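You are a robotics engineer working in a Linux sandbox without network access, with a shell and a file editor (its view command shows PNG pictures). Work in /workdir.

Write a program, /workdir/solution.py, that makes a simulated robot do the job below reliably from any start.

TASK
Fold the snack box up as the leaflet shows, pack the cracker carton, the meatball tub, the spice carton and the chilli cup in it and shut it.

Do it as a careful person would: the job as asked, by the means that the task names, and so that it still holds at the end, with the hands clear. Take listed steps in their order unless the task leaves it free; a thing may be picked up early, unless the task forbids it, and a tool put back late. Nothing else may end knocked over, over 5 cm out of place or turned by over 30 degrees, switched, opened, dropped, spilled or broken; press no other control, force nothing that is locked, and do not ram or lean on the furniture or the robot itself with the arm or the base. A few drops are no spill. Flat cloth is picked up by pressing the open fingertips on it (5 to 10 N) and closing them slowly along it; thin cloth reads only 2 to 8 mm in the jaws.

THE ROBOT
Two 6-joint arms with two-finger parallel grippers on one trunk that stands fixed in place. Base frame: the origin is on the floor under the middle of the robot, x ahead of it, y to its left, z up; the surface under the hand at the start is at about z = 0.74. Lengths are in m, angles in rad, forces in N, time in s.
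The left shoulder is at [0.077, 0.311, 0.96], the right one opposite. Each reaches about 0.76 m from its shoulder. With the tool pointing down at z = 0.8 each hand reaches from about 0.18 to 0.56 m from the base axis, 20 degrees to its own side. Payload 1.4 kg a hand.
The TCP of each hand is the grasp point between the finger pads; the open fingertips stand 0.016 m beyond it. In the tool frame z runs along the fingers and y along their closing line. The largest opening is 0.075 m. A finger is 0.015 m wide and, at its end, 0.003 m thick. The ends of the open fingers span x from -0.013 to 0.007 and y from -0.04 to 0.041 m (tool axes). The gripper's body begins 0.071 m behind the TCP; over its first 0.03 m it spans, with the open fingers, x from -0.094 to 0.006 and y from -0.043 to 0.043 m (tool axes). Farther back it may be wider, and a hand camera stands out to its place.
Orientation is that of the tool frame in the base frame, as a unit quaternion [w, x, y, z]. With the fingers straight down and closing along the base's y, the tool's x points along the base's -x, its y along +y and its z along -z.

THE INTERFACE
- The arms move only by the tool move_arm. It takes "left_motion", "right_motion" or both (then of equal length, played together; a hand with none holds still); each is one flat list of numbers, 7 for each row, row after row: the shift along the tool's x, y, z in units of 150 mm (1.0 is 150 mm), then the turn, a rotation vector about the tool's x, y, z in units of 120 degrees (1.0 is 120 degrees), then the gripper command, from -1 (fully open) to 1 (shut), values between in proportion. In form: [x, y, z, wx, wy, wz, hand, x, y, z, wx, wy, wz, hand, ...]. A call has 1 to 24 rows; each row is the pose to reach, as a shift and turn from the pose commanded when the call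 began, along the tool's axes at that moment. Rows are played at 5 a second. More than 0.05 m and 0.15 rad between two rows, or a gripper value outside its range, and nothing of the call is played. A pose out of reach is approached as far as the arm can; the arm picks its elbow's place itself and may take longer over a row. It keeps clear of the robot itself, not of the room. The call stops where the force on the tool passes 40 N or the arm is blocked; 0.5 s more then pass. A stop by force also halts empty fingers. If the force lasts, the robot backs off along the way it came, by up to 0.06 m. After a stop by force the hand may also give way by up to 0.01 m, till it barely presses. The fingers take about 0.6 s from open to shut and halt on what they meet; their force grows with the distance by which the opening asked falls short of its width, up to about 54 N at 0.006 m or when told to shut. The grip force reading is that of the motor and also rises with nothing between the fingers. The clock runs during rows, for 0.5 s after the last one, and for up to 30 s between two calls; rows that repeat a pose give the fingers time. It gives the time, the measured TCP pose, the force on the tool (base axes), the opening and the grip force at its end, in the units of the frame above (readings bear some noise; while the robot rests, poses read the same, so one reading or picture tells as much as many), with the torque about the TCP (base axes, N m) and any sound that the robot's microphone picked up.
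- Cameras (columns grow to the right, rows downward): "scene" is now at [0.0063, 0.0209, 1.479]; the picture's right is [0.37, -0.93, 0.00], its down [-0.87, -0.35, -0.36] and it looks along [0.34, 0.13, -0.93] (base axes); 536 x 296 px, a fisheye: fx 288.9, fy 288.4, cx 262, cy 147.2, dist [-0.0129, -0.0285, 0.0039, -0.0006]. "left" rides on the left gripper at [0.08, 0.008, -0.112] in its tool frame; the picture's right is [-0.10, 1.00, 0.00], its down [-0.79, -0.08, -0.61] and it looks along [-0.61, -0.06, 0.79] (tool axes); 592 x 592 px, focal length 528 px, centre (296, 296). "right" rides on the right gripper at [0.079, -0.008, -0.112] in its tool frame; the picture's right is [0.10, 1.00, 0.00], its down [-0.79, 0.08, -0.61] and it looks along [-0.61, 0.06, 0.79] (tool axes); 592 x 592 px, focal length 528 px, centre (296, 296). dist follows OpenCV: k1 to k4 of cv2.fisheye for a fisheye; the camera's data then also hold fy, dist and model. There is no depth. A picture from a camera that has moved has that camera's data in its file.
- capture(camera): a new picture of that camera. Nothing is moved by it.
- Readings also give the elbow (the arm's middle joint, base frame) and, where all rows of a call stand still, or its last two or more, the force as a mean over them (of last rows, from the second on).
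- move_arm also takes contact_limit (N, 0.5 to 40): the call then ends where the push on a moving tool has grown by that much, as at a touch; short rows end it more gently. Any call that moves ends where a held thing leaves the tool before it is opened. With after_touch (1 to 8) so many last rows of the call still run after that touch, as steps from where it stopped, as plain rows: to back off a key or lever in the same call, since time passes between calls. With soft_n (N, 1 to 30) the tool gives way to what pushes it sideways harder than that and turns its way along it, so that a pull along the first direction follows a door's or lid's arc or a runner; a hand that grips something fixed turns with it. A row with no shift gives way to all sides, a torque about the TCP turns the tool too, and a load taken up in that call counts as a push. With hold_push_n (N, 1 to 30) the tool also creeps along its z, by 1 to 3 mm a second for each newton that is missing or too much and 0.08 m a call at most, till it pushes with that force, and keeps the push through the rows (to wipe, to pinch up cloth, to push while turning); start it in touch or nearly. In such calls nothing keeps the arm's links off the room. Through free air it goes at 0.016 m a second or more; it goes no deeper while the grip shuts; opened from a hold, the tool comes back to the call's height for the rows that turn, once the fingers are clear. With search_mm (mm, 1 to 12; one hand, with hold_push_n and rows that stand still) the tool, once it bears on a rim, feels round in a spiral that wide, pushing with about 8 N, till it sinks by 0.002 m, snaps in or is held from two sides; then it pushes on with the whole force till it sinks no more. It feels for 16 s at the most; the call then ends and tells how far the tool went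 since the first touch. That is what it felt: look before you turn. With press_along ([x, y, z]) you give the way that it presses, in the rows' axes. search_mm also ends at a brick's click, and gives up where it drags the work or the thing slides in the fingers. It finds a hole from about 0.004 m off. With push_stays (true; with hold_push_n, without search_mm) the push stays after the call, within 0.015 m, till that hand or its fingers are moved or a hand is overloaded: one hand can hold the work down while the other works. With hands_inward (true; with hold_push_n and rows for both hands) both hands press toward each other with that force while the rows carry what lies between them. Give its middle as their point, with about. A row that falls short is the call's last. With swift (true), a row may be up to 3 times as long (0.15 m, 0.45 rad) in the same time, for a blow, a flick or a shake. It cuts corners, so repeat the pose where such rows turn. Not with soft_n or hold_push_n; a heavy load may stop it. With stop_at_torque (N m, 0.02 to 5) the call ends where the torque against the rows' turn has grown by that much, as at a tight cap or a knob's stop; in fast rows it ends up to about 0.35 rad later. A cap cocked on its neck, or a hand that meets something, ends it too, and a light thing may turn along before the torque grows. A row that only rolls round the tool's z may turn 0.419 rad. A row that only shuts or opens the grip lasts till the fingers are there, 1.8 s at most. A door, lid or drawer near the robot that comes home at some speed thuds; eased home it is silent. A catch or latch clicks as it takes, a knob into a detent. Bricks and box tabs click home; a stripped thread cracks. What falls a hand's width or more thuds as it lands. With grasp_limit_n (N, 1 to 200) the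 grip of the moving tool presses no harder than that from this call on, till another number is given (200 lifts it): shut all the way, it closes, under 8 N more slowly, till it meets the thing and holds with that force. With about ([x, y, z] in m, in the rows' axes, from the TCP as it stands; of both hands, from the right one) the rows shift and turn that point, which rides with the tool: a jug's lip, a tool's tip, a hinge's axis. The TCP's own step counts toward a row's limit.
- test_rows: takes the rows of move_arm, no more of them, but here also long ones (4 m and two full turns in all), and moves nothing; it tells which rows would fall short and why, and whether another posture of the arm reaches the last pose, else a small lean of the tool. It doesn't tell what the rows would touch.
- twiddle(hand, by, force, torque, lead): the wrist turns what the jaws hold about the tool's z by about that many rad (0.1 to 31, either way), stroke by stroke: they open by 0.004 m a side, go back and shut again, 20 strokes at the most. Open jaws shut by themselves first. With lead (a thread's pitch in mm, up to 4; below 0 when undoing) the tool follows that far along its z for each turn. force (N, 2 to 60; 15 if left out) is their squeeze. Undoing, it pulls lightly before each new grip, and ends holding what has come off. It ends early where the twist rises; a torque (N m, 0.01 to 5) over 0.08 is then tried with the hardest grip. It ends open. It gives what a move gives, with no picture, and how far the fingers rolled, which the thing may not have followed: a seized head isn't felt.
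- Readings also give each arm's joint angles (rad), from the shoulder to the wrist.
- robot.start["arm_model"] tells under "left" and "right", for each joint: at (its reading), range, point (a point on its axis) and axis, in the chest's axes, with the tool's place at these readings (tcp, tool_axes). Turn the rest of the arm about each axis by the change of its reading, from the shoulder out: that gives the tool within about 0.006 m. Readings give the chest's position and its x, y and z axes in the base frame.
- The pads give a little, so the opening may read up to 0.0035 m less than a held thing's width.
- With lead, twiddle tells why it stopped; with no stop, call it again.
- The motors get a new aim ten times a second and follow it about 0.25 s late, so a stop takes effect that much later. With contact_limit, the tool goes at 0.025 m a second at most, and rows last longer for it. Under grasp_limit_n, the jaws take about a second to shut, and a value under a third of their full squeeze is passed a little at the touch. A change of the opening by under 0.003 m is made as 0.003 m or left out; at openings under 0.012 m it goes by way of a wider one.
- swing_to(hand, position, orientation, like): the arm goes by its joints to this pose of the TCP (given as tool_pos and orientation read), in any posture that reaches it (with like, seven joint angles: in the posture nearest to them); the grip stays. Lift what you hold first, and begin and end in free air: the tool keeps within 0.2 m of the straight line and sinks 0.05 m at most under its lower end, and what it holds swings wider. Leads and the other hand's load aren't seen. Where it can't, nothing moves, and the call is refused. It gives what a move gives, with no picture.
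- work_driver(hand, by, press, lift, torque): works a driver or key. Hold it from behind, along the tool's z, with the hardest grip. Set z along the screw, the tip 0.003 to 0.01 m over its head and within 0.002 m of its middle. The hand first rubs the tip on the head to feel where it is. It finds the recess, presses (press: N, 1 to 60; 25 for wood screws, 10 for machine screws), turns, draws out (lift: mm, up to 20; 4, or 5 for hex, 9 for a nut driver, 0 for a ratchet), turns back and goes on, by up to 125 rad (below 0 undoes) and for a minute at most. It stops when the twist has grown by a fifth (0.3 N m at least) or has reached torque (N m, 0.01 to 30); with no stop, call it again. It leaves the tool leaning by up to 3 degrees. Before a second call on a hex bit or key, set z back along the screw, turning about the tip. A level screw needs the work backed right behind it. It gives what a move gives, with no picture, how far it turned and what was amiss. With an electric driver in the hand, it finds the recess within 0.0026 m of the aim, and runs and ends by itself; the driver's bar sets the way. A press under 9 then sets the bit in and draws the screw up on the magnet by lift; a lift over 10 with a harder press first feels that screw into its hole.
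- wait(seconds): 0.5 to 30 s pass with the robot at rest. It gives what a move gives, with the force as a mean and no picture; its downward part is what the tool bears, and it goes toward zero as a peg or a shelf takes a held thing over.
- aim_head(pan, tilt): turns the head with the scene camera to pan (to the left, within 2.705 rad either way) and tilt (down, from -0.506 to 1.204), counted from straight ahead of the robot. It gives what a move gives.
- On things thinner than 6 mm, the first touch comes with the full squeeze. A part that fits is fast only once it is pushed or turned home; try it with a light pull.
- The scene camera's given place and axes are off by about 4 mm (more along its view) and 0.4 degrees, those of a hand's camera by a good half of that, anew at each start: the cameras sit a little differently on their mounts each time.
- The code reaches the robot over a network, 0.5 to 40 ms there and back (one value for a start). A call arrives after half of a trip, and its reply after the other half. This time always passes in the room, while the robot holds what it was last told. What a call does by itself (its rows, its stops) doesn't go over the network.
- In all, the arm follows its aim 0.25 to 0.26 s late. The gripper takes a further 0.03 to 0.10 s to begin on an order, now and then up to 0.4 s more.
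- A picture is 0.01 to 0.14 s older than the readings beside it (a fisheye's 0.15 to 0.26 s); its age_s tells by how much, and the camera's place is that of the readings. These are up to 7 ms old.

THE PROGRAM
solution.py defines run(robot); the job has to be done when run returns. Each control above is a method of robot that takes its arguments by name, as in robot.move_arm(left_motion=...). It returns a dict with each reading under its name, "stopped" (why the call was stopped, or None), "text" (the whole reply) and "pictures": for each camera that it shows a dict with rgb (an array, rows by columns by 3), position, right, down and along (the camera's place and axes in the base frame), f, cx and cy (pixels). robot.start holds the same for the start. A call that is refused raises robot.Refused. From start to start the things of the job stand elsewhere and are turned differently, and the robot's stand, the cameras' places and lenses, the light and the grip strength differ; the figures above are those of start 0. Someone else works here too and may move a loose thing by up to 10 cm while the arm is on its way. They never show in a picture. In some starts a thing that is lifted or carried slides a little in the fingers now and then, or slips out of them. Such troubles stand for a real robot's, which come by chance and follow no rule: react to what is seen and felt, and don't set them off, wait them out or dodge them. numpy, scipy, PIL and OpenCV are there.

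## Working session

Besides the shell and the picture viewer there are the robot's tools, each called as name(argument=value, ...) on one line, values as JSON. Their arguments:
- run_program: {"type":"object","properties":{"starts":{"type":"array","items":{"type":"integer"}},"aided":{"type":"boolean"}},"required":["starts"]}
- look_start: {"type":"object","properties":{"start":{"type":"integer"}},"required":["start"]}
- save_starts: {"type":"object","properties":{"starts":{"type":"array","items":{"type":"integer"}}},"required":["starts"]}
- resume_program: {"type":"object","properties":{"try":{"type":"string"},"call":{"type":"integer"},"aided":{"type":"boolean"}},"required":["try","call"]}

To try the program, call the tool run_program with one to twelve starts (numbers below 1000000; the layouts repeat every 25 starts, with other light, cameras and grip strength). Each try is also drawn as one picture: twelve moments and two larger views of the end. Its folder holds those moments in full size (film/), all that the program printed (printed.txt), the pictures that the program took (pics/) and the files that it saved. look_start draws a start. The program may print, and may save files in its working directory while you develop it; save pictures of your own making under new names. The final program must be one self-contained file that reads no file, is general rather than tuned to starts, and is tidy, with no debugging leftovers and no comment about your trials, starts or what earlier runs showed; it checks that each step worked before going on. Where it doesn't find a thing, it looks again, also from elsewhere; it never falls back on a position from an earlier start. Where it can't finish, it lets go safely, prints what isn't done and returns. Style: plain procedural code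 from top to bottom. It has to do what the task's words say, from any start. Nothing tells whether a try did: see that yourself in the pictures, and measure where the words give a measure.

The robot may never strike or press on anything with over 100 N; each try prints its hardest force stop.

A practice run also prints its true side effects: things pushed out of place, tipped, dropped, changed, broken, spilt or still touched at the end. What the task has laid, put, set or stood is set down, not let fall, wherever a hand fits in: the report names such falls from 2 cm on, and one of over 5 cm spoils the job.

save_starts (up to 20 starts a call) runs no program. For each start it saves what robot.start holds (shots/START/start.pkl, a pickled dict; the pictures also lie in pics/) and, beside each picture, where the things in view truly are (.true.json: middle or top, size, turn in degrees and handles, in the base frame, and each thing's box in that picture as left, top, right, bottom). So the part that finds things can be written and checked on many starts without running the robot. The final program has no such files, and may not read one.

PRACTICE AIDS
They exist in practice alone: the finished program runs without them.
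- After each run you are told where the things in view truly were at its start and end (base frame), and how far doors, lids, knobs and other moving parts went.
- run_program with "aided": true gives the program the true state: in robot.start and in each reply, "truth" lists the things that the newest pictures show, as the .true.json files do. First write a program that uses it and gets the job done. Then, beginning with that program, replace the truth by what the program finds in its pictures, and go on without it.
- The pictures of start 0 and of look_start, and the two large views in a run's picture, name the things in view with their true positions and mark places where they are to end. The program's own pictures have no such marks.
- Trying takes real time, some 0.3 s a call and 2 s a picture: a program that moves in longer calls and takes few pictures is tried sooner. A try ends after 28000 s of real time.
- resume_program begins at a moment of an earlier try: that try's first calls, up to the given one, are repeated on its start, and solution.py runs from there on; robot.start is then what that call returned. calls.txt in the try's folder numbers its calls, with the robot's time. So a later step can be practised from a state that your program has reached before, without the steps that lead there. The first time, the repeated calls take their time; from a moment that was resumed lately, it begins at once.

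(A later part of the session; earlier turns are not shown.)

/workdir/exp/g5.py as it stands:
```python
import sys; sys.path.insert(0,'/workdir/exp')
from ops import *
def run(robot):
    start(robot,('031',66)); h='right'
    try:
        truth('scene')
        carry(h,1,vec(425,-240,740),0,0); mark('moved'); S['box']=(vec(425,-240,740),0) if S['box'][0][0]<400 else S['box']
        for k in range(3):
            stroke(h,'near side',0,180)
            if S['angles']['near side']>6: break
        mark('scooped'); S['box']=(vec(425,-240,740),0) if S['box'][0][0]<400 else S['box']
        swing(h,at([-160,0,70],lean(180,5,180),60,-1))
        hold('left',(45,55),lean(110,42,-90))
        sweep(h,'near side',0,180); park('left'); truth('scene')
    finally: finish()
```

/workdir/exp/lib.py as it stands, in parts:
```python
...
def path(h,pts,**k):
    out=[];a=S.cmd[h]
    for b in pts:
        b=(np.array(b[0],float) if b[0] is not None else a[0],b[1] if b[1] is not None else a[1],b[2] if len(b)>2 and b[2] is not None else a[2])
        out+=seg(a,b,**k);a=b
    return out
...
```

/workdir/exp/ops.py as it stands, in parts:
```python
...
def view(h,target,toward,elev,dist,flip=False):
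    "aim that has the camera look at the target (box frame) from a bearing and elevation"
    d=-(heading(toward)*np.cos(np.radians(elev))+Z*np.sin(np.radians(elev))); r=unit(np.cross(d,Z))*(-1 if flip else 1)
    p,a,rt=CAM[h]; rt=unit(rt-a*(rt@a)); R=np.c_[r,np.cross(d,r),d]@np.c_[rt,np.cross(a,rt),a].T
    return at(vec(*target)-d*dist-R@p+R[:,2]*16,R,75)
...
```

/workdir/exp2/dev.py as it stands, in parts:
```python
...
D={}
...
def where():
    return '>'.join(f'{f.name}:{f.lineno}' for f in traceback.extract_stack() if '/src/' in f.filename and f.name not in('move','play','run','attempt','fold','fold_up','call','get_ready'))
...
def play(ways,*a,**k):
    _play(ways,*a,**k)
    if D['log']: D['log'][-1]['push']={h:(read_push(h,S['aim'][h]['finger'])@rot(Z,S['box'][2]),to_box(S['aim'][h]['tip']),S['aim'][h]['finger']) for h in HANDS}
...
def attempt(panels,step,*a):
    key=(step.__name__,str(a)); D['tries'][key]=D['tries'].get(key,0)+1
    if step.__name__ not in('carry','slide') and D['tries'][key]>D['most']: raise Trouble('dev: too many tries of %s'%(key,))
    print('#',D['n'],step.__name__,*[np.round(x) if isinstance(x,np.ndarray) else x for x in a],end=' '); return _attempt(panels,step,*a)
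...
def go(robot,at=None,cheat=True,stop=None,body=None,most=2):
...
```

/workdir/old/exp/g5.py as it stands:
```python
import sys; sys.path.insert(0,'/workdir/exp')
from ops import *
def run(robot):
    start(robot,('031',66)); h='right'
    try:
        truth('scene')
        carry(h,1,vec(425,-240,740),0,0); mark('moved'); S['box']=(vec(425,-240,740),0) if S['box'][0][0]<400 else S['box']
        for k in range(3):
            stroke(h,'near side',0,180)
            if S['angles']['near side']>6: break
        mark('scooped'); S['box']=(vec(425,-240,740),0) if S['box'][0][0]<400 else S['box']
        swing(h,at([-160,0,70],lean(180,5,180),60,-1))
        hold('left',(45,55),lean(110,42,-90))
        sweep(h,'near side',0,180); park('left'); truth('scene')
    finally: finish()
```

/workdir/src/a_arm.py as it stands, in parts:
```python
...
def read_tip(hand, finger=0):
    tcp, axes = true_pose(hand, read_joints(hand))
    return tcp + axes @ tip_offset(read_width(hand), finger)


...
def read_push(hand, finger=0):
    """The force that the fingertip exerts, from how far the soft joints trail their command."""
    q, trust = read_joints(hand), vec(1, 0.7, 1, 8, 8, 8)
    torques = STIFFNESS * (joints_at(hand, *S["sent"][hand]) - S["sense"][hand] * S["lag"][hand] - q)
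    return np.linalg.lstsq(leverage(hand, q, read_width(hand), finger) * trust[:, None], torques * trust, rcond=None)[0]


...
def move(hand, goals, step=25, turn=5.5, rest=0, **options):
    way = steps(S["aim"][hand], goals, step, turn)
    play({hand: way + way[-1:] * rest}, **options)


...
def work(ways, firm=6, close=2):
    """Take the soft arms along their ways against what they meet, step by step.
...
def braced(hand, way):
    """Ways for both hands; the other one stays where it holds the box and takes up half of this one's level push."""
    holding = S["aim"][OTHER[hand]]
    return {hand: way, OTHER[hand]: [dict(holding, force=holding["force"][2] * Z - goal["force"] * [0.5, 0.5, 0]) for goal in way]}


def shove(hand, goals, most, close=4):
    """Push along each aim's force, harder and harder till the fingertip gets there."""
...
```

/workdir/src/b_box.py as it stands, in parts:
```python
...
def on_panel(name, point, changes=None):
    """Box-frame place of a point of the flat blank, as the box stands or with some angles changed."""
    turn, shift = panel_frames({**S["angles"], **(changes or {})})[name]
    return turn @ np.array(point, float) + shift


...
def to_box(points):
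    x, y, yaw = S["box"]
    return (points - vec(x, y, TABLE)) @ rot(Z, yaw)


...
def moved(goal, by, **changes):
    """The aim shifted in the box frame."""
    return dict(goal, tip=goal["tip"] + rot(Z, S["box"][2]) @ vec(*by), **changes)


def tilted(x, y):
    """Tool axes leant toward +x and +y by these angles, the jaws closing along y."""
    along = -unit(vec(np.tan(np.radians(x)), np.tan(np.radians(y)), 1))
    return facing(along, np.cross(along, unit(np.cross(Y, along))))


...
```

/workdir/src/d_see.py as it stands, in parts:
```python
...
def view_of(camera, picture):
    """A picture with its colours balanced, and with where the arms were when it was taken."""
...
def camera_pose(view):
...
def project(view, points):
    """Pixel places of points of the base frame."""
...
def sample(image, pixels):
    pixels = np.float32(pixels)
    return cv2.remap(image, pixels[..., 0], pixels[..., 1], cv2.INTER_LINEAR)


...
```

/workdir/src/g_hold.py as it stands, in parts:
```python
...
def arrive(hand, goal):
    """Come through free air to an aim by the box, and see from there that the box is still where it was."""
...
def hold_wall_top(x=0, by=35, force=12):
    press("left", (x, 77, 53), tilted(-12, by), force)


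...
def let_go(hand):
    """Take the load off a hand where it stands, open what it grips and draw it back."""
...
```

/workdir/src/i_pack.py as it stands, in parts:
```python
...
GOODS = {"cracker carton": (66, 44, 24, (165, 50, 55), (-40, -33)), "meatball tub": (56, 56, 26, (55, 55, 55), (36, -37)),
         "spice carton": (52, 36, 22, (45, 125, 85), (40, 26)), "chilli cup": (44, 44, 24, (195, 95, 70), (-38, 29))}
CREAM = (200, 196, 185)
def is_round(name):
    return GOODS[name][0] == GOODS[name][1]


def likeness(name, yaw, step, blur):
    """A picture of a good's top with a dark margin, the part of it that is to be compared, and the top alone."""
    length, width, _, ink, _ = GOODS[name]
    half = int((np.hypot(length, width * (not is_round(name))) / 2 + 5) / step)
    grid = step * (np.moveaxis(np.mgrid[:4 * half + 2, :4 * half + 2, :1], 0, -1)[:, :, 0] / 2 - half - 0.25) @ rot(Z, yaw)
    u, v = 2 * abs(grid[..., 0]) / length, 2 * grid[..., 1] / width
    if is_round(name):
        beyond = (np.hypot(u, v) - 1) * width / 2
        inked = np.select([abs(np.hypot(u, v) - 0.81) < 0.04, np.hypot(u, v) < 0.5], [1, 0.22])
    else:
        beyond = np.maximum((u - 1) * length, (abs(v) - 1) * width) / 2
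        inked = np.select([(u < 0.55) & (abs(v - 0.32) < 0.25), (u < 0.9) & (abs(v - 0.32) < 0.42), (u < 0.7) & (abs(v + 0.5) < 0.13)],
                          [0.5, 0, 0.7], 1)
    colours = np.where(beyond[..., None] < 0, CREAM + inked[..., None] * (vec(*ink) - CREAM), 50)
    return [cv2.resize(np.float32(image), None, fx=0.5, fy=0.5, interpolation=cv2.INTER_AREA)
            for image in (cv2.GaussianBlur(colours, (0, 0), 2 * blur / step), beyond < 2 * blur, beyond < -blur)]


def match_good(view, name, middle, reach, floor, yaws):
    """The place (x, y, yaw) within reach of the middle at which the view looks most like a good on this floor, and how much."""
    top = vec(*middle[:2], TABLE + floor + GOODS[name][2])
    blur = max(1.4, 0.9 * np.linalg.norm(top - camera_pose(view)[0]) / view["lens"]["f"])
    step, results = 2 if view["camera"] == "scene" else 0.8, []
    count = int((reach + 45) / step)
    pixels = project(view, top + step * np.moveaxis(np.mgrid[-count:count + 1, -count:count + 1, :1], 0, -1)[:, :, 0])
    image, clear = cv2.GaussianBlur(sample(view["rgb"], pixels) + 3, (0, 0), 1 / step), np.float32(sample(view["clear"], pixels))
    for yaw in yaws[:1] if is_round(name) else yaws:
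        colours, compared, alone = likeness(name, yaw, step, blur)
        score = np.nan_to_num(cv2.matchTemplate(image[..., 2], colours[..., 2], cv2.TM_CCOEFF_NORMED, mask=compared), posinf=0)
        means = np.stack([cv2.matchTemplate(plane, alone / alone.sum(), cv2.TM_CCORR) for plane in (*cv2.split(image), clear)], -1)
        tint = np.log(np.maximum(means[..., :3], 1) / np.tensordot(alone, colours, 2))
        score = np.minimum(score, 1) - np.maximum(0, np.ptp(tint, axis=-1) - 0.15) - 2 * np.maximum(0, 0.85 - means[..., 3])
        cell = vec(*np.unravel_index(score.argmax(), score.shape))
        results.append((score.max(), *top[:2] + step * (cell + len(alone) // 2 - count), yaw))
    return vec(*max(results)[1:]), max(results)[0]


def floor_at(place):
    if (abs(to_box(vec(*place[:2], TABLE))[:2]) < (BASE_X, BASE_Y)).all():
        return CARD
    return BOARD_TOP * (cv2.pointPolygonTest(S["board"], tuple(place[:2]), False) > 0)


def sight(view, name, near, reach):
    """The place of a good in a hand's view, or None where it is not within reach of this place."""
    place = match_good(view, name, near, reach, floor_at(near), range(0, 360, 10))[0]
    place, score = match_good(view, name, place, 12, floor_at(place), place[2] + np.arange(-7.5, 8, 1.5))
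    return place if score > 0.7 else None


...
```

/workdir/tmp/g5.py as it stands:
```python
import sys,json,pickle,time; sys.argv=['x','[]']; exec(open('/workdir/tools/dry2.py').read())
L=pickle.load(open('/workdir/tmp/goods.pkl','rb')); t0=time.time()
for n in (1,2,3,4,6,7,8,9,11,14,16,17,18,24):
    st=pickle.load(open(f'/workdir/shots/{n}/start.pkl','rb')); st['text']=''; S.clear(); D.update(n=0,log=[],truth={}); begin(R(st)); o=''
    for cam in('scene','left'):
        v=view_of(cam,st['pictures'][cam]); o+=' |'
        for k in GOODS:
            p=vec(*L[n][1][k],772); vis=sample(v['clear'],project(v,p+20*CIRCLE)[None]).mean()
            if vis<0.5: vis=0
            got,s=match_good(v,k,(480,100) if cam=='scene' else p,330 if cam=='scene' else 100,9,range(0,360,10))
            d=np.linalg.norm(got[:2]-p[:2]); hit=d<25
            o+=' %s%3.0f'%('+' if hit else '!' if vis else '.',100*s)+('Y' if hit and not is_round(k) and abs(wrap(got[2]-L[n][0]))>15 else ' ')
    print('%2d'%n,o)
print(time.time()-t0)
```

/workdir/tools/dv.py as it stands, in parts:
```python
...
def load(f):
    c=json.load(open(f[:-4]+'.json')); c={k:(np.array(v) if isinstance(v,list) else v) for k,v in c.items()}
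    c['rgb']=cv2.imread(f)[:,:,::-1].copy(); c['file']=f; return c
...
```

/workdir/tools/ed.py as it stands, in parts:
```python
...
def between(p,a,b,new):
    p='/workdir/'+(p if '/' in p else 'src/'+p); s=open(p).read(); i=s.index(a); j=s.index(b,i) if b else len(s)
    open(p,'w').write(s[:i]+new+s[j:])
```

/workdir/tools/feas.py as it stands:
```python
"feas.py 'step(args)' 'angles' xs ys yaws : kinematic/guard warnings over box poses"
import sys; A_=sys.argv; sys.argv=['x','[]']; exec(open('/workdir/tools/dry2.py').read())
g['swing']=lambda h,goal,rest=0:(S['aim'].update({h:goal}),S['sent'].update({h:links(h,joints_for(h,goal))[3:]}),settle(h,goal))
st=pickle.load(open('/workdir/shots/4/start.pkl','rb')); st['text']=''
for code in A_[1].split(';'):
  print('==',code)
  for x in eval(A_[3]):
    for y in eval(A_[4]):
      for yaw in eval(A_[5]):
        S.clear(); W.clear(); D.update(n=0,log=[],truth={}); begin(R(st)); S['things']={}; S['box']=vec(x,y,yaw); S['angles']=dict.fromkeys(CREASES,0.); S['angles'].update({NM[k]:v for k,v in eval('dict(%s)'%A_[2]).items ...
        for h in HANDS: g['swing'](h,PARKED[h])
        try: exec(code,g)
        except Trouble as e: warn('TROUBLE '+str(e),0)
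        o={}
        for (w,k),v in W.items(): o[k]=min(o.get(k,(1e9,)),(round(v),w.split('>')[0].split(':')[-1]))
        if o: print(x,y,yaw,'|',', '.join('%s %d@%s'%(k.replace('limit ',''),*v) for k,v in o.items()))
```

View /workdir/tmp/a.png

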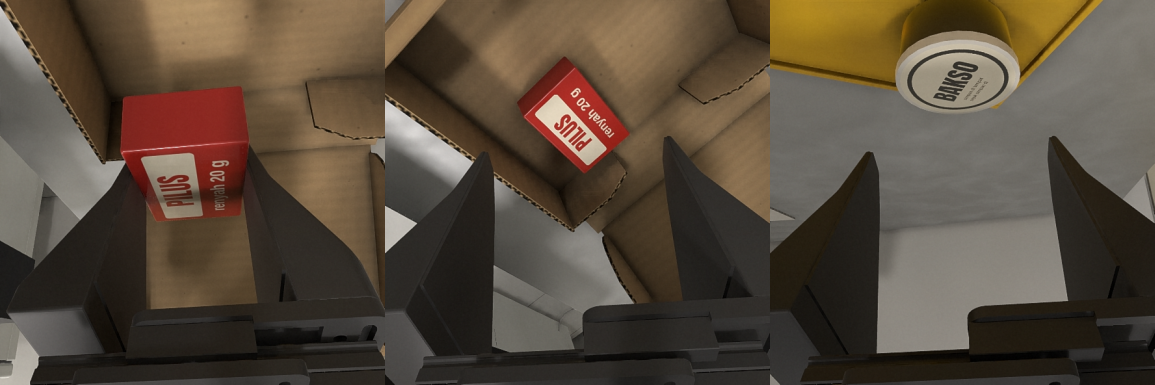

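```bash
cd /workdir; cat > tools/pv.py <<'E'
"helpers: load state and views of a run"
import sys,json,pickle,glob; sys.path[:0]=['/workdir/exp2','/workdir/tools']
from dev import *
def state_of(run,n):
    M=pickle.load(open(f'/workdir/runs/{run}/marks.pkl','rb')); k=max(k for k in M if k<=n); s,r,T,_=M[k]; S.update(s); S['reply']=r; D['truth']=T; return k
def pic(run,name):
    f=f'/workdir/runs/{run}/pics/{name}'; c=json.load(open(f+'.json')); c['rgb']=cv2.imread(f+'.png')[:,:,::-1].copy(); return view_of(name.split('_')[1],c)
def save(im): cv2.imwrite('/workdir/tmp/a.png',np.ascontiguousarray(np.clip(im,0,255).astype(np.uint8)[:,:,::-1]))
E
cat > tmp/g8.py <<'E'
exec(open('/workdir/tools/pv.py').read())
state_of('099_start4',780); k='meatball tub'; ims=[]
for n in('847_left','850_left'):
    v=pic('099_start4',n); p,s=match_good(v,k,(513,233),20,9,[0]); print(p,s)
    G=np.moveaxis(np.mgrid[-100:101,-100:101,:1],0,-1)[:,:,0]*0.4+vec(*p[:2],775); ims.append(sample(v['rgb'],project(v,G))*(0.5+0.5*sample(v['clear'],project(v,G))[...,None]))
c=likeness(k,0,0.4,1.4)[0]; ims.append(np.pad(c,((18,18),(18,18),(0,0))))
save(cv2.resize(np.hstack(ims),None,fx=1.5,fy=1.5))
E
python3 tmp/g8.py
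```

```text
[513.8 231.4   0. ] 0.8424696
[514.6 233.    0. ] 0.45465168
```

View /workdir/tmp/a.png

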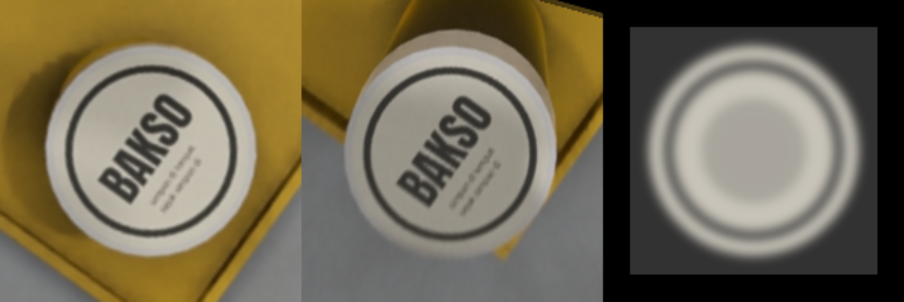

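```bash
cd /workdir; cat > tmp/e1.py <<'E'
import sys; sys.path.insert(0,'/workdir/tools'); from ed import *
sub('i_pack.py',
('def likeness(name, yaw, step, blur):','def likeness(name, yaw, step, blur, close):'),
('''    return [cv2.resize(''','''    compared = (beyond < -1.5) & ((beyond > -0.17 * width) | (not is_round(name))) if close else beyond < 2 * blur
    return [cv2.resize('''),
('beyond < 2 * blur, beyond < -blur','compared, beyond < -blur'),
('likeness(name, yaw, step, blur)\n        score','likeness(name, yaw, step, blur, view["camera"] in HANDS)\n        score'),
('''    """A picture of a good's top with a dark margin, the part of it that is to be compared, and the top alone."""''',
'''    """A picture of a good's top, the part of it that is to be compared, and the top alone.

    From afar its outline tells most, from close by the label or the printed ring.
    """'''))
E
python3 tmp/e1.py; cat > tmp/g8.py <<'E'
exec(open('/workdir/tools/pv.py').read())
state_of('099_start4',780); T={'cracker carton':(344,103),'meatball tub':(513,233),'spice carton':(437,128),'chilli cup':(414,225)}
for n in('831_left','834_left','847_left','850_left','861_left','876_left','879_left','890_left','905_left','921_left'):
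    v=pic('099_start4',n); o=n
    for k in T:
        p,s=match_good(v,k,T[k],100,9,range(0,360,10)); o+=' %s %.2f %s'%(k[:2],s,(p[:2]-T[k]).round())
    print(o)
E
python3 tmp/g8.py; python3 tmp/g5.py | cut -c30-
```

```text
831_left cr 0.85 [ 1. -2.] me -1.09 [ -79. -112.] sp 0.44 [ 18. -79.] ch -0.01 [ -82. -118.]
834_left cr 0.87 [ 1. -2.] me 0.03 [-35. -95.] sp 0.52 [-107.  -86.] ch 0.14 [ 69. -83.]
847_left cr -0.38 [ 75. 101.] me 0.76 [ 1. -2.] sp 0.48 [90. 13.] ch 0.33 [ 1. -2.]
850_left cr -1.88 [90. 64.] me 0.75 [ 2. -1.] sp 0.40 [93. 30.] ch 0.26 [99.  8.]
861_left cr -0.41 [101. 101.] me 0.75 [ 1. -2.] sp 0.47 [ 90. -61.] ch 0.24 [97.  6.]
876_left cr -0.35 [100.  30.] me 0.64 [ 1. -2.] sp 0.59 [83. 14.] ch 0.22 [97.  9.]
879_left cr -1.85 [94. 67.] me 0.83 [ 4. -2.] sp 0.36 [85. 45.] ch 0.25 [108.  -1.]
890_left cr -0.04 [ 84. 101.] me 0.73 [ 1. -3.] sp 0.49 [13.  0.] ch 0.27 [ 7. -6.]
905_left cr 0.02 [101.  30.] me 0.76 [ 0. -2.] sp 0.50 [78.  6.] ch 0.25 [97.  9.]
921_left cr -0.24 [ 91. 101.] me 0.73 [ 1. -2.] sp 0.46 [98. 30.] ch 0.29 [ 1. -3.]
 | + 86  + 91  + 87  + 73 
 | ! 84  . 20  ! 77  + 22 
 | + 90  + 82  + 82  + 68 
 | + 89  + 89  + 82  + 50 
 | + 86  + 32  + 82  ! 24 
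 | + 93  ! 87  + 85  ! 50 
 | + 92  + 84  + 84  + 52 
 | + 57Y . 13  + 86  + 30 
 | + 91  + 62  + 83  ! 26 
 | ! 76  ! 15  + 82  ! 29 
 | + 90  + 61  + 86  ! 26 
 | + 57Y + 13  + 84  ! 24 
 | + 89  .  3  + 78  + 86 
 | + 91  ! 14  + 83  ! 25 
```

```bash
cd /workdir; cat > tmp/e1.py <<'E'
import sys; sys.path.insert(0,'/workdir/tools'); from ed import *
sub('i_pack.py',
('''(beyond < -1.5) & ((beyond > -0.17 * width) | (not is_round(name))) if close else beyond < 2 * blur''','''(beyond < 2 * blur) & (beyond > -0.17 * width * is_round(name) * close - 99 * (not (close and is_round(name))))'''),
('blur = max(1.4,','blur = max(1.15,'),('CREAM), 50)','CREAM), 70)'))
E
python3 tmp/e1.py; python3 tmp/g8.py; python3 tmp/g5.py | cut -c1-
```

```text
831_left cr 0.87 [ 1. -2.] me -1.08 [ -87. -112.] sp 0.33 [ -74. -102.] ch 0.05 [ -79. -118.]
834_left cr 0.88 [ 1. -2.] me 0.13 [ -30. -102.] sp 0.53 [-1.  0.] ch 0.32 [ 72. -91.]
847_left cr -0.41 [ 74. 101.] me 0.89 [ 1. -2.] sp 0.35 [92. 12.] ch 0.66 [ 2. -2.]
850_left cr -2.00 [85. 77.] me 0.65 [ 2. -1.] sp 0.29 [66. 96.] ch 0.47 [105.   6.]
861_left cr -0.47 [101. 101.] me 0.84 [ 1. -2.] sp 0.34 [ 90. -62.] ch 0.41 [ 55. 118.]
876_left cr -0.38 [101.  31.] me 0.83 [ 0. -2.] sp 0.32 [ 69. -12.] ch 0.31 [86. 95.]
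879_left cr -1.97 [89. 80.] me 0.61 [ 4. -2.] sp 0.25 [71. 34.] ch 0.61 [107.   5.]
890_left cr -0.01 [ 82. 101.] me 0.87 [ 1. -2.] sp 0.50 [13.  1.] ch 0.40 [ 8. -6.]
905_left cr 0.03 [100.  30.] me 0.89 [ 0. -2.] sp 0.60 [ 2. -3.] ch 0.30 [ 29. 116.]
921_left cr -0.30 [100. 101.] me 0.86 [ 1. -3.] sp 0.37 [109.  42.] ch 0.58 [ 1. -3.]
 1  | + 94  . 71  + 95  . 70  | + 83  + 82  + 89  + 89 
 2  | + 94  . 77  + 86  + 93  | ! 86  . 32  ! 79  + 71 
 3  | + 91  + 92  . 56  + 93  | + 90  + 91  + 86  + 92 
 4  | + 93  . 69  + 89  + 81  | + 91  + 87  + 85  + 89 
 6  | . 49  + 89  + 90  + 81  | + 87  + 72  + 85  + 82 
 7  | . 53  ! 72  + 90  . 73  | + 92  ! 76  + 87  ! 83 
 8  | + 73Y + 86  + 91  . 75  | + 91  + 76  + 85  + 84 
 9  | + 94  . 75  + 91  + 93  | + 59Y . 25  + 88  + 88 
11  | + 91  + 91  . 63  + 92  | + 87  + 82  + 86  + 81 
14  | + 93  + 87  + 91  + 95  | ! 68  ! 43  + 83  + 73 
16  | + 89  + 88  . 55  + 93  | + 86  + 82  + 89  + 67 
17  | + 92  . 77  + 91  . 68  | + 53Y + 39  + 85  + 79 
18  | . 41  + 81  + 91  . 69  | + 90  . 22  + 84  + 75 
24  | + 94  + 82  + 94  . 66  | + 91  + 58  + 79  + 80 
65.51489067077637
```

```bash
cd /workdir; cat > tmp/e1.py <<'E'
import sys; sys.path.insert(0,'/workdir/tools'); from ed import *
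between('i_pack.py','def likeness(','def floor_at(','''def likeness(name, yaw, step, blur):
    """A picture of a good's top on a dark ground, the part of it that is to be compared, and the top alone."""
    length, width, _, ink, _ = GOODS[name]
    half = int((np.hypot(length, width * (not is_round(name))) / 2 + 6) / step)
    grid = step * (np.moveaxis(np.mgrid[:4 * half + 2, :4 * half + 2, :1], 0, -1)[:, :, 0] / 2 - half - 0.25) @ rot(Z, yaw)
    u, v = 2 * abs(grid[..., 0]) / length, 2 * grid[..., 1] / width
    if is_round(name):
        beyond, writing = (np.hypot(u, v) - 1) * width / 2, np.hypot(u, v) < 0.64
        inked = np.select([abs(np.hypot(u, v) - 0.815) < 0.04, np.hypot(u, v) < 0.5], [1, 0.22])
    else:
        beyond, writing = np.maximum((u - 1) * length, (abs(v) - 1) * width) / 2, (u < 0.55) & (abs(v - 0.32) < 0.25)
        inked = np.select([writing, (u < 0.9) & (abs(v - 0.32) < 0.42), (u < 0.7) & (abs(v + 0.5) < 0.13)], [0.5, 0, 0.7], 1)
    colours = np.where(beyond[..., None] < 0, CREAM + inked[..., None] * (vec(*ink) - CREAM), 70)
    return [cv2.resize(np.float32(image), None, fx=0.5, fy=0.5, interpolation=cv2.INTER_AREA)
            for image in (cv2.GaussianBlur(colours, (0, 0), 2 * blur / step), (beyond < 2 * blur) & ~writing, beyond < -blur)]


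def match_good(view, name, middle, reach, floor, yaws):
    """The place (x, y, yaw) within reach of the middle at which the view looks most like a good on this floor, and how much."""
    top = vec(*middle[:2], TABLE + floor + GOODS[name][2])
    blur = max(1.15, 0.9 * np.linalg.norm(top - camera_pose(view)[0]) / view["lens"]["f"])
    step, results = 2 if view["camera"] == "scene" else 0.8, []
    count = int((reach + 46) / step)
    pixels = project(view, top + step * np.moveaxis(np.mgrid[-count:count + 1, -count:count + 1, :1], 0, -1)[:, :, 0])
    image, clear = cv2.GaussianBlur(sample(view["rgb"], pixels) + 3, (0, 0), 1 / step), np.float32(sample(view["clear"], pixels))

    def pattern(rgb):
        return rgb[..., 2] / cv2.GaussianBlur(rgb[..., 1] + rgb[..., 2], (0, 0), 4 * blur / step) - 0.5

    def mean(plane, weights):
        return cv2.matchTemplate(plane, weights / weights.sum(), cv2.TM_CCORR)

    seen = pattern(image)
    for yaw in yaws[:1] if is_round(name) else yaws:
        colours, compared, alone = likeness(name, yaw, step, blur)
        wanted = pattern(colours) - np.average(pattern(colours), weights=compared)
        spreads = (mean(seen**2, compared) - mean(seen, compared)**2 + 3e-4) * np.average(wanted**2, weights=compared)
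        score = cv2.matchTemplate(seen, wanted * compared, cv2.TM_CCORR) / compared.sum() / np.sqrt(spreads)
        tint = np.log([mean(image[..., i], alone) / np.average(colours[..., i], weights=alone) for i in range(3)])
        score -= np.maximum(0, np.ptp(tint, axis=0) - 0.15) + 2 * np.maximum(0, 0.85 - mean(clear, alone))
        cell = vec(*np.unravel_index(score.argmax(), score.shape))
        results.append((score.max(), *top[:2] + step * (cell + len(alone) // 2 - count), yaw))
    return vec(*max(results)[1:]), max(results)[0]


''')
E
python3 tmp/e1.py; python3 tmp/g8.py; python3 tmp/g5.py | cut -c1-
```

```text
831_left cr 0.73 [ 0. -2.] me -1.12 [ -90. -112.] sp 0.11 [ 25. -46.] ch -0.11 [ -74. -115.]
834_left cr 0.71 [ 1. -2.] me 0.02 [-48. -99.] sp 0.31 [-1. -1.] ch 0.18 [ 70. -90.]
847_left cr -0.45 [ 67. 100.] me 0.83 [ 1. -2.] sp 0.09 [92. 27.] ch 0.53 [ 1. -2.]
850_left cr -1.84 [ 90. 100.] me 0.76 [ 2. -1.] sp 0.26 [76. 24.] ch 0.25 [92.  9.]
861_left cr -0.81 [100. 100.] me 0.79 [ 1. -2.] sp 0.20 [ 54. -29.] ch 0.29 [101.  -2.]
876_left cr -0.77 [98. 31.] me 0.80 [ 0. -2.] sp 0.18 [ 54. -28.] ch 0.27 [101.  -1.]
879_left cr -1.84 [99. 57.] me 0.78 [ 4. -2.] sp 0.27 [73. 34.] ch 0.34 [107.   5.]
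890_left cr -0.05 [ 82. 100.] me 0.80 [ 1. -2.] sp 0.38 [13.  1.] ch 0.28 [102.  -2.]
905_left cr -0.04 [94. 43.] me 0.81 [ 0. -2.] sp 0.38 [ 2. -3.] ch 0.26 [100.  -1.]
921_left cr -0.38 [100. 100.] me 0.79 [ 1. -2.] sp 0.23 [94. 18.] ch 0.49 [ 1. -3.]
 1  | + 85  . 48  + 88  . 49  | + 53  + 75  + 73  + 79 
 2  | + 81  . 59  + 78  + 91  | ! 70  . 11  ! 60  + 46 
 3  | + 73  + 91  . 43  + 95  | + 76  + 84  + 73  + 86 
 4  | + 84  . 51  + 85  + 78  | + 77  + 82  + 68  + 82 
 6  | . 36  + 89  + 78  + 72  | + 69  + 57  + 67  + 66 
 7  | . 31  ! 47  + 82  . 53  | + 71  ! 70  + 70  ! 70 
 8  | + 61Y + 86  + 84  . 54  | + 73  + 71  + 66  + 71 
 9  | + 85  . 53  + 85  + 91  | ! 31  . 15  + 70  + 78 
11  | + 71  + 94  . 31  + 94  | + 72  + 72  + 71  + 63 
14  | + 83  + 86  + 83  + 94  | + 43  ! 21  + 60  + 47 
16  | + 67  + 92  . 47  + 94  | + 72  + 70  + 73  + 52 
17  | + 80  . 49  + 86  . 49  | ! 25  + 25  + 66  + 59 
18  | . 21  + 82  + 84  . 53  | + 70  .  1  + 68  + 66 
24  | + 86  + 84  + 87  . 57  | + 81  + 43  + 51  + 62 
22.5020854473114
```

```bash
cd /workdir; sed -i 's/return place if score > 0.7 else None/return place if score > 0.57 else None/' src/i_pack.py; cat > solution.py <<'E'
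import sys; sys.path.insert(0,'/workdir/exp2'); import dev
def run(robot): dev.go(robot,at=('099_start4',779),body=dev.pack_goods)
E
sed -n 1,3p runs/099_start4/calls.txt | cut -c1-100; grep -n "capture" runs/099_start4/calls.txt | sed -n '/84[0-9]/p' | cut -c1-100; tail -1 runs/099_start4/calls.txt | cut -c1-100
```

```text
1 0.8 s swing_to
2 1.5 s swing_to
3 4.7 s move_arm
408:408 843.5 s capture
842:842 1795.5 s capture
848:848 1808.5 s capture
855 1826.2 s capture
```

resume_program(try="099_start4", call=779, aided=true)

```text
start 4: the program ran to its end; ended at 1758 s after 56 calls; force stops 0; side effects: none; picture: runs/100_start4/film.png
truly, at the start (base frame, m): snack box middle [0.392, -0.187, 0.741], turned -180.0 degrees; cracker carton middle [0.344, 0.103, 0.761], turned 144.0 degrees; snack box inside top [0.392, -0.189, 0.743], turned -180.0 degrees; meatball tub middle [0.513, 0.233, 0.762], turned 144.0 degrees; spice carton middle [0.437, 0.128, 0.76], turned 144.0 degrees; chilli cup middle [0.414, 0.225, 0.761], turned 144.0 degrees; snack box right front ear middle [0.275, -0.08, 0.741], turned to -0.0 degrees (shut 90.0, open 0.0); snack box right side middle [0.275, -0.187, 0.741], turned to 0.0 degrees (shut 90.0, open 0.0); goods board middle [0.426, 0.173, 0.746], turned 144.0 degrees; snack box front wall middle [0.391, -0.081, 0.741], turned to -0.0 degrees (shut 90.0, open 0.0); snack box wall top middle [0.391, -0.053, 0.741], turned to -0.0 degrees (shut 90.0, open 0.0); snack box inner wall middle [0.391, -0.025, 0.741], turned to -0.0 degrees (shut 90.0, open 0.0); snack box right back ear middle [0.276, -0.293, 0.741], turned to 0.0 degrees (shut 90.0, open 0.0); snack box back wall middle [0.392, -0.293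, 0.741], turned to -0.0 degrees (shut 90.0, open 0.0); snack box left front ear middle [0.507, -0.079, 0.741], turned to -0.0 degrees (shut 90.0, open 0.0); snack box left side middle [0.508, -0.186, 0.741], turned to 0.0 degrees (shut 90.0, open 0.0)
truly, at the end (base frame, m): snack box middle [0.38, -0.164, 0.741], turned -178.0 degrees; cracker carton middle [0.343, -0.196, 0.755], turned 92.0 degrees; snack box inside top [0.38, -0.165, 0.743], turned -178.0 degrees; meatball tub middle [0.42, -0.197, 0.756], turned 78.0 degrees; spice carton middle [0.421, -0.131, 0.754], turned 92.0 degrees; chilli cup middle [0.343, -0.133, 0.755], turned 77.0 degrees; snack box wall top middle [0.377, -0.085, 0.791], turned to 81.2 degrees (shut 90.0, open 0.0); snack box right front ear middle [0.314, -0.088, 0.767], turned to 89.6 degrees (shut 90.0, open 0.0); snack box inner wall middle [0.377, -0.089, 0.767], turned to 97.9 degrees (shut 90.0, open 0.0); snack box front wall middle [0.377, -0.082, 0.766], turned to 89.5 degrees (shut 90.0, open 0.0); snack box right side middle [0.288, -0.167, 0.766], turned to 88.8 degrees (shut 90.0, open 0.0); snack box right back ear middle [0.319, -0.244, 0.767], turned to 90.8 degrees (shut 90.0, open 0.0); snack box left side middle [0.471, -0.16, 0.766], turned to 91.6 degrees (shut 90.0, open 0.0); snack box left back ear middle [0.446, -0.239, 0.765], turned to 91.0 degrees (shut 90.0, open 0.0); snack box right lid wing middle [0.298, -0.31, 0.842], turned to 88.5 degrees (shut 90.0, open 0.0); snack box back wall middle [0.384, -0.267, 0.752], turned to 25.0 degrees (shut 90.0, open 0.0)
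truly, parts that move: snack box right front ear turns from 90 (shut) to 0 (open) degrees: -0 at the start, -0 to 89.6 on the way, 89.6 at the end; snack box right side turns from 90 (shut) to 0 (open) degrees: 0 at the start, 0 to 88.8 on the way, 88.8 at the end; snack box front wall turns from 90 (shut) to 0 (open) degrees: -0 at the start, -0 to 89.5 on the way, 89.5 at the end; snack box wall top turns from 90 (shut) to 0 (open) degrees: -0 at the start, -0 to 81.2 on the way, 81.2 at the end; snack box inner wall turns from 90 (shut) to 0 (open) degrees: -0 at the start, -0 to 97.9 on the way, 97.9 at the end; snack box right back ear turns from 90 (shut) to 0 (open) degrees: 0 at the start, 0 to 90.8 on the way, 90.8 at the end; snack box back wall turns from 90 (shut) to 0 (open) degrees: -0 at the start, -0 to 25.1 on the way, 25 at the end; snack box left front ear turns from 90 (shut) to 0 (open) degrees: -0 at the start, -0 to -0 on the way, -0 at the end
```

```bash
cd /workdir; cat runs/100_start4/log.txt | cut -c1-200; python3 - <<'E'
import pickle
for e in pickle.load(open('/workdir/runs/100_start4/log.pkl','rb')):
    if e['name']=='move_arm' and ('transfer' in e['where']) and 'swing' not in e['where']: print(e['n'],e['where'].split('>',2)[-1],'w %.1f F %.1f'%(1000*e['left_gripper_width'],e['left_grasp_force']),end=' | ')
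E
```

```text
785 sight cra 0.73 z3 t0 err [ 0.3 -0.4  1.2] in box [-39.8 -29. ]
785 t=1671 packed cracker carton
787 sight mea 0.83 z9 t0 err [-1.  -1.2 -0. ] 
790 sight mea 0.73 z9 t0 err [ 1.4 -2.  -0. ] 
802 sight mea 0.83 z3 t0 err [-1.4 -2.  -0. ] in box [ 35.3 -34.6]
802 t=1702 packed meatball tub
804 sight spi 0.84 z9 t0 err [-1.4 -2.2  0.7] 
807 sight spi 0.76 z9 t0 err [-0.6 -1.4  0.7] 
818 sight spi 0.84 z3 t0 err [-0.1 -4.1  1.2] in box [40.1 29.2]
818 t=1730 packed spice carton
820 sight chi 0.86 z9 t0 err [-1.2 -2.  -0. ] 
823 sight chi 0.82 z9 t0 err [-0.4 -1.2 -0. ] 
835 sight chi 0.86 z3 t0 err [-0.2 -3.  -0. ] in box [-37.9  31.4]
835 t=1758 packed chilli cup
END 835 t=1758 real 86s Sf=92 Sn=89 Eff=90 Efn=90 FW=90 WT=81 IW=98 Ebf=91 Ebn=91 BW=25 L=40 Wf=91 Wn=88 LF=55 box 380 -164 y2 z0 t0
788 transfer:177>set_jaws:302 w 75.0 F 0.2 | 791 transfer:183 w 75.0 F 0.1 | 792 transfer:185 w 55.4 F 6.0 | 793 transfer:188 w 55.4 F 5.5 | 794 transfer:188 w 55.4 F 5.3 | 796 transfer:195>set_down:166 w 55.4 F 5.2 | 797 transfer:195>set_down:167 w 55.4 F 5.5 | 798 transfer:195>set_down:169 w 64.3 F 0.0 | 799 transfer:195>set_down:170 w 64.3 F 0.0 | 805 transfer:177>set_jaws:302 w 57.0 F 0.0 | 808 transfer:183 w 54.0 F 0.1 | 809 transfer:185 w 35.5 F 6.3 | 810 transfer:188 w 35.5 F 6.6 | 812 transfer:195>set_down:166 w 35.5 F 6.5 | 813 transfer:195>set_down:167 w 35.5 F 6.8 | 814 transfer:195>set_down:169 w 44.5 F 0.1 | 815 transfer:195>set_down:170 w 44.5 F 0.0 | 821 transfer:177>set_jaws:302 w 61.5 F 0.1 | 824 transfer:183 w 61.5 F 0.0 | 825 transfer:185 w 43.0 F 6.9 | 826 transfer:188 w 43.0 F 6.6 | 827 transfer:188 w 43.0 F 6.9 | 829 transfer:195>set_down:166 w 43.0 F 6.4 | 830 transfer:195>set_down:167 w 43.0 F 6.5 | 831 transfer:195>set_down:169 w 52.0 F 0.1 |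 832 transfer:195>set_down:170 w 52.0 F 0.0 | 
```

```bash
cd /workdir; cat > src/j_shut.py <<'E'


# ------------------------------------------------------------------ shutting

AJAR = {"back wall": 85, "lid": 70}
SHUT = {"back wall": 89, "lid": 92, "flap": 86}


def behind_wall(angle, by, width, out, force=(0, 0, 0)):
    """The aim that has the right hand's lower finger on the back wall's outside, so far out from its foot."""
    tip = on_panel("back wall", (-10, -BASE_Y - out, -2), {"back wall": angle})
    return at(tip, rot(X, by) @ tilted(-15, 0), width, -1, force)


def lower_lid():
    """One finger pushes the back wall upright, then the other brings the lid down till its wings are inside."""
    now = S["angles"]["back wall"]
    arrive("right", moved(behind_wall(now, 57, 8, 43), (0, -45, 8)))
    hold_wall_top(10, 50, 16)
    move("right", [moved(behind_wall(now, 57, 8, 43), -15 * Y)], step=10)
    shove("right", [behind_wall(angle, 57 + min(9, (angle - now) / 4), 8, 43, (0, 0.5, -0.125))
                    for angle in np.linspace(now, 90, 9)[1:]], 10, close=2)
    push = min(8, np.linalg.norm(S["aim"]["right"]["force"]))
    for by, width in ((60, 20), (55, 35), (48, 50), (42, 60), (36, 62)):
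        play(braced("right", [behind_wall(90, by, width, 38, (0, push, -3))]))
    S["angles"].update(AJAR)


def tuck_flap():
    """The left finger bends the flap in behind the front wall and guides it down while the right hand presses the lid."""
    behind, axes = at((-12, -85, 35), rot(X, 38) @ tilted(-15, 0), 64, -1), tilted(-10, 50)

    def on_lid(z, by, forward, down):
        return at((-12, -84 + 68 * np.cos(np.radians(by)), z), rot(X, by) @ tilted(-15, 0), 68, 1, (0, forward, -down))

    move("right", [dict(behind, force=rot(Z, S["box"][2]) @ (1.5 * Y))])
    here = to_box(read_tip("left"))
    move("left", [at(spot, axes) for spot in (here, here + (0, 6, 6), (-12, 115, 70), (-12, 110, 100))], step=12)
    for y, z in ((92, 94), (84, 86), (74, 81), (64, 78), (54, 76), (53, 67), (54, 58)):
        work({"left": [at((-12, y, z), axes)], "right": [behind]}, firm=4.5, close=3)
    push = min(4, read_push("left") @ rot(Z, S["box"][2]) @ -Y)
    for z, by, down in ((68, 34, 2), (62, 30, 5), (58, 28, 7), (55, 26, 9)):
        play({"left": [at((-12, 58, 58), axes, force=-push * Y)], "right": [on_lid(z, by, push, down)]})
    inside = to_box(read_tip("left"))[1]
    for share in (0.5, 0):
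        play({"left": [at((-12, 76 + share * (inside - 76), 60), axes, force=-share * push * Y)], "right": [on_lid(53, 26, share * push, 9)]})
    move("left", [at((10, 100, 70), axes), at((10, 100, 100), axes)], step=12)
    move("left", [at((0, 58, 105), tilted(-10, 30))])
    move("left", [at((0, 58, z), tilted(-10, 30), force=-down * Z) for z, down in ((70, 0), (60, 4), (52, 10))], step=6, rest=1)
    S["angles"].update(SHUT)
    easy = dict(S["aim"]["right"], force=0 * Z)
    move("right", [easy, moved(easy, (0, -12, 10)), moved(easy, (0, -40, 60))], step=12)
    let_go("left")


def shut_lid():
    lower_lid()
    tuck_flap()


def shut_box():
    attempt(SHUT, shut_lid)
E
python3 tools/feas.py "shut_lid()" "Sn=90,Sf=90,Eff=90,Efn=90,FW=90,WT=81,IW=98,Ebf=91,Ebn=91,BW=25,L=40,Wf=90,Wn=90,LF=55" "(355,372,390,420)" "(-200,-160,-140)" "(-3,10)"
cat > solution.py <<'E'
import sys; sys.path.insert(0,'/workdir/exp2'); import dev
def run(robot): dev.go(robot,at=('100_start4',835),body=dev.shut_box)
E
cat tools/lv.py
```

```text
== shut_lid()
"lv.py run start first last [keys] [hands]: per-call view of a log"
import sys,pickle,glob,os; os.environ['DRY']='1'; sys.path[:0]=['/workdir/exp2']
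from dev import *
L=pickle.load(open(f'/workdir/runs/{sys.argv[1]}_start{sys.argv[2]}/log.pkl','rb')); a,b=int(sys.argv[3]),int(sys.argv[4])
keys=sys.argv[5].split(',') if len(sys.argv)>5 and sys.argv[5] else []; hs=[h for h in HANDS if h[0] in (sys.argv[6] if len(sys.argv)>6 else 'lr')]
f=lambda v:' '.join('%.0f'%x for x in v); f1=lambda v:' '.join('%.1f'%x for x in v)
for e in L:
    if a<=e['n']<=b and 'hands' in e and not(e['where'].split('>')[-1].startswith(('swing','set_jaws')) and 'arrive' not in e['where']):
        s=f"{e['n']} {e['where'].split('>')[0 if 'bring' not in e['where'] else 1].split(':')[1]}>{e['where'].split('>')[-1][:9]}"
        for h in hs:
            if h in e['moved'] or len(hs)==1:
                p=e.get('push',{}).get(h); fi=p[2] if p else 0
                s+=f" |{h[0]} {f(e['hands'][h][fi if fi>=0 else 2])}"+(f" ({f(e['hands'][h][fi if fi>=0 else 2]-p[1])}) F {f1(p[0])}" if p else '')+" w%.1f g%.0f"%e['hands'][h][3:]
        if 'snack box' in e['truth']:
            A=true_angles(e['truth']); s+=' | '+' '.join(('%s=%.1f' if k in('WT','IW') else '%s=%.0f')%(k,A.get(NM[k],0)) for k in keys)+' b '+f(true_box(e['truth']))
        if '|l' in s or '|r' in s: print(s)
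```

resume_program(try="100_start4", call=835, aided=true)

```text
start 4: the program ran to its end; ended at 1923 s after 82 calls; force stops 0; side effects: none; picture: runs/101_start4/film.png
truly, at the start (base frame, m): snack box middle [0.392, -0.187, 0.741], turned -180.0 degrees; cracker carton middle [0.344, 0.103, 0.761], turned 144.0 degrees; snack box inside top [0.392, -0.189, 0.743], turned -180.0 degrees; meatball tub middle [0.513, 0.233, 0.762], turned 144.0 degrees; spice carton middle [0.437, 0.128, 0.76], turned 144.0 degrees; chilli cup middle [0.414, 0.225, 0.761], turned 144.0 degrees; snack box right front ear middle [0.275, -0.08, 0.741], turned to -0.0 degrees (shut 90.0, open 0.0); snack box right side middle [0.275, -0.187, 0.741], turned to 0.0 degrees (shut 90.0, open 0.0); goods board middle [0.426, 0.173, 0.746], turned 144.0 degrees; snack box front wall middle [0.391, -0.081, 0.741], turned to -0.0 degrees (shut 90.0, open 0.0); snack box wall top middle [0.391, -0.053, 0.741], turned to -0.0 degrees (shut 90.0, open 0.0); snack box inner wall middle [0.391, -0.025, 0.741], turned to -0.0 degrees (shut 90.0, open 0.0); snack box right back ear middle [0.276, -0.293, 0.741], turned to 0.0 degrees (shut 90.0, open 0.0); snack box back wall middle [0.392, -0.293, 0.741], turned to -0.0 degrees (shut 90.0, open 0.0); snack box left front ear middle [0.507, -0.079, 0.741], turned to -0.0 degrees (shut 90.0, open 0.0); snack box left side middle [0.508, -0.186, 0.741], turned to 0.0 degrees (shut 90.0, open 0.0)
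truly, at the end (base frame, m): snack box middle [0.377, -0.159, 0.741], turned -177.0 degrees; snack box right lid wing middle [0.29, -0.168, 0.768], turned to 88.3 degrees (shut 90.0, open 0.0); snack box right side middle [0.286, -0.164, 0.766], turned to 89.7 degrees (shut 90.0, open 0.0); snack box lid middle [0.377, -0.166, 0.787], turned to 94.9 degrees (shut 90.0, open 0.0); snack box right front ear middle [0.311, -0.084, 0.766], turned to 89.6 degrees (shut 90.0, open 0.0); snack box wall top middle [0.373, -0.081, 0.791], turned to 81.5 degrees (shut 90.0, open 0.0); snack box inner wall middle [0.373, -0.085, 0.767], turned to 97.6 degrees (shut 90.0, open 0.0); snack box right back ear middle [0.317, -0.241, 0.766], turned to 89.6 degrees (shut 90.0, open 0.0); snack box lid flap middle [0.374, -0.089, 0.764], turned to 84.8 degrees (shut 90.0, open 0.0); snack box front wall middle [0.373, -0.078, 0.766], turned to 89.5 degrees (shut 90.0, open 0.0); snack box back wall middle [0.381, -0.242, 0.766], turned to 87.6 degrees (shut 90.0, open 0.0); snack box left lid wing middle [0.464, -0.16, 0.768], turned to 90.4 degrees (shut 90.0, open 0.0); snack box left side middle [0.468, -0.155, 0.766], turned to 91.5 degrees (shut 90.0, open 0.0); goods board middle [0.426, 0.173, 0.746], turned 144.0 degrees; snack box leaflet middle [0.692, -0.283, 0.873], turned -102.0 degrees
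truly, parts that move: snack box right front ear turns from 90 (shut) to 0 (open) degrees: -0 at the start, -0 to 89.6 on the way, 89.6 at the end; snack box right side turns from 90 (shut) to 0 (open) degrees: 0 at the start, 0 to 89.7 on the way, 89.7 at the end; snack box front wall turns from 90 (shut) to 0 (open) degrees: -0 at the start, -0 to 89.8 on the way, 89.5 at the end; snack box wall top turns from 90 (shut) to 0 (open) degrees: -0 at the start, -0 to 81.5 on the way, 81.5 at the end; snack box inner wall turns from 90 (shut) to 0 (open) degrees: -0 at the start, -0 to 97.9 on the way, 97.6 at the end; snack box right back ear turns from 90 (shut) to 0 (open) degrees: 0 at the start, 0 to 90.8 on the way, 89.6 at the end; snack box back wall turns from 90 (shut) to 0 (open) degrees: -0 at the start, -0 to 90.5 on the way, 87.6 at the end; snack box left front ear turns from 90 (shut) to 0 (open) degrees: -0 at the start, -0 to -0 on the way, -0 at the end
```

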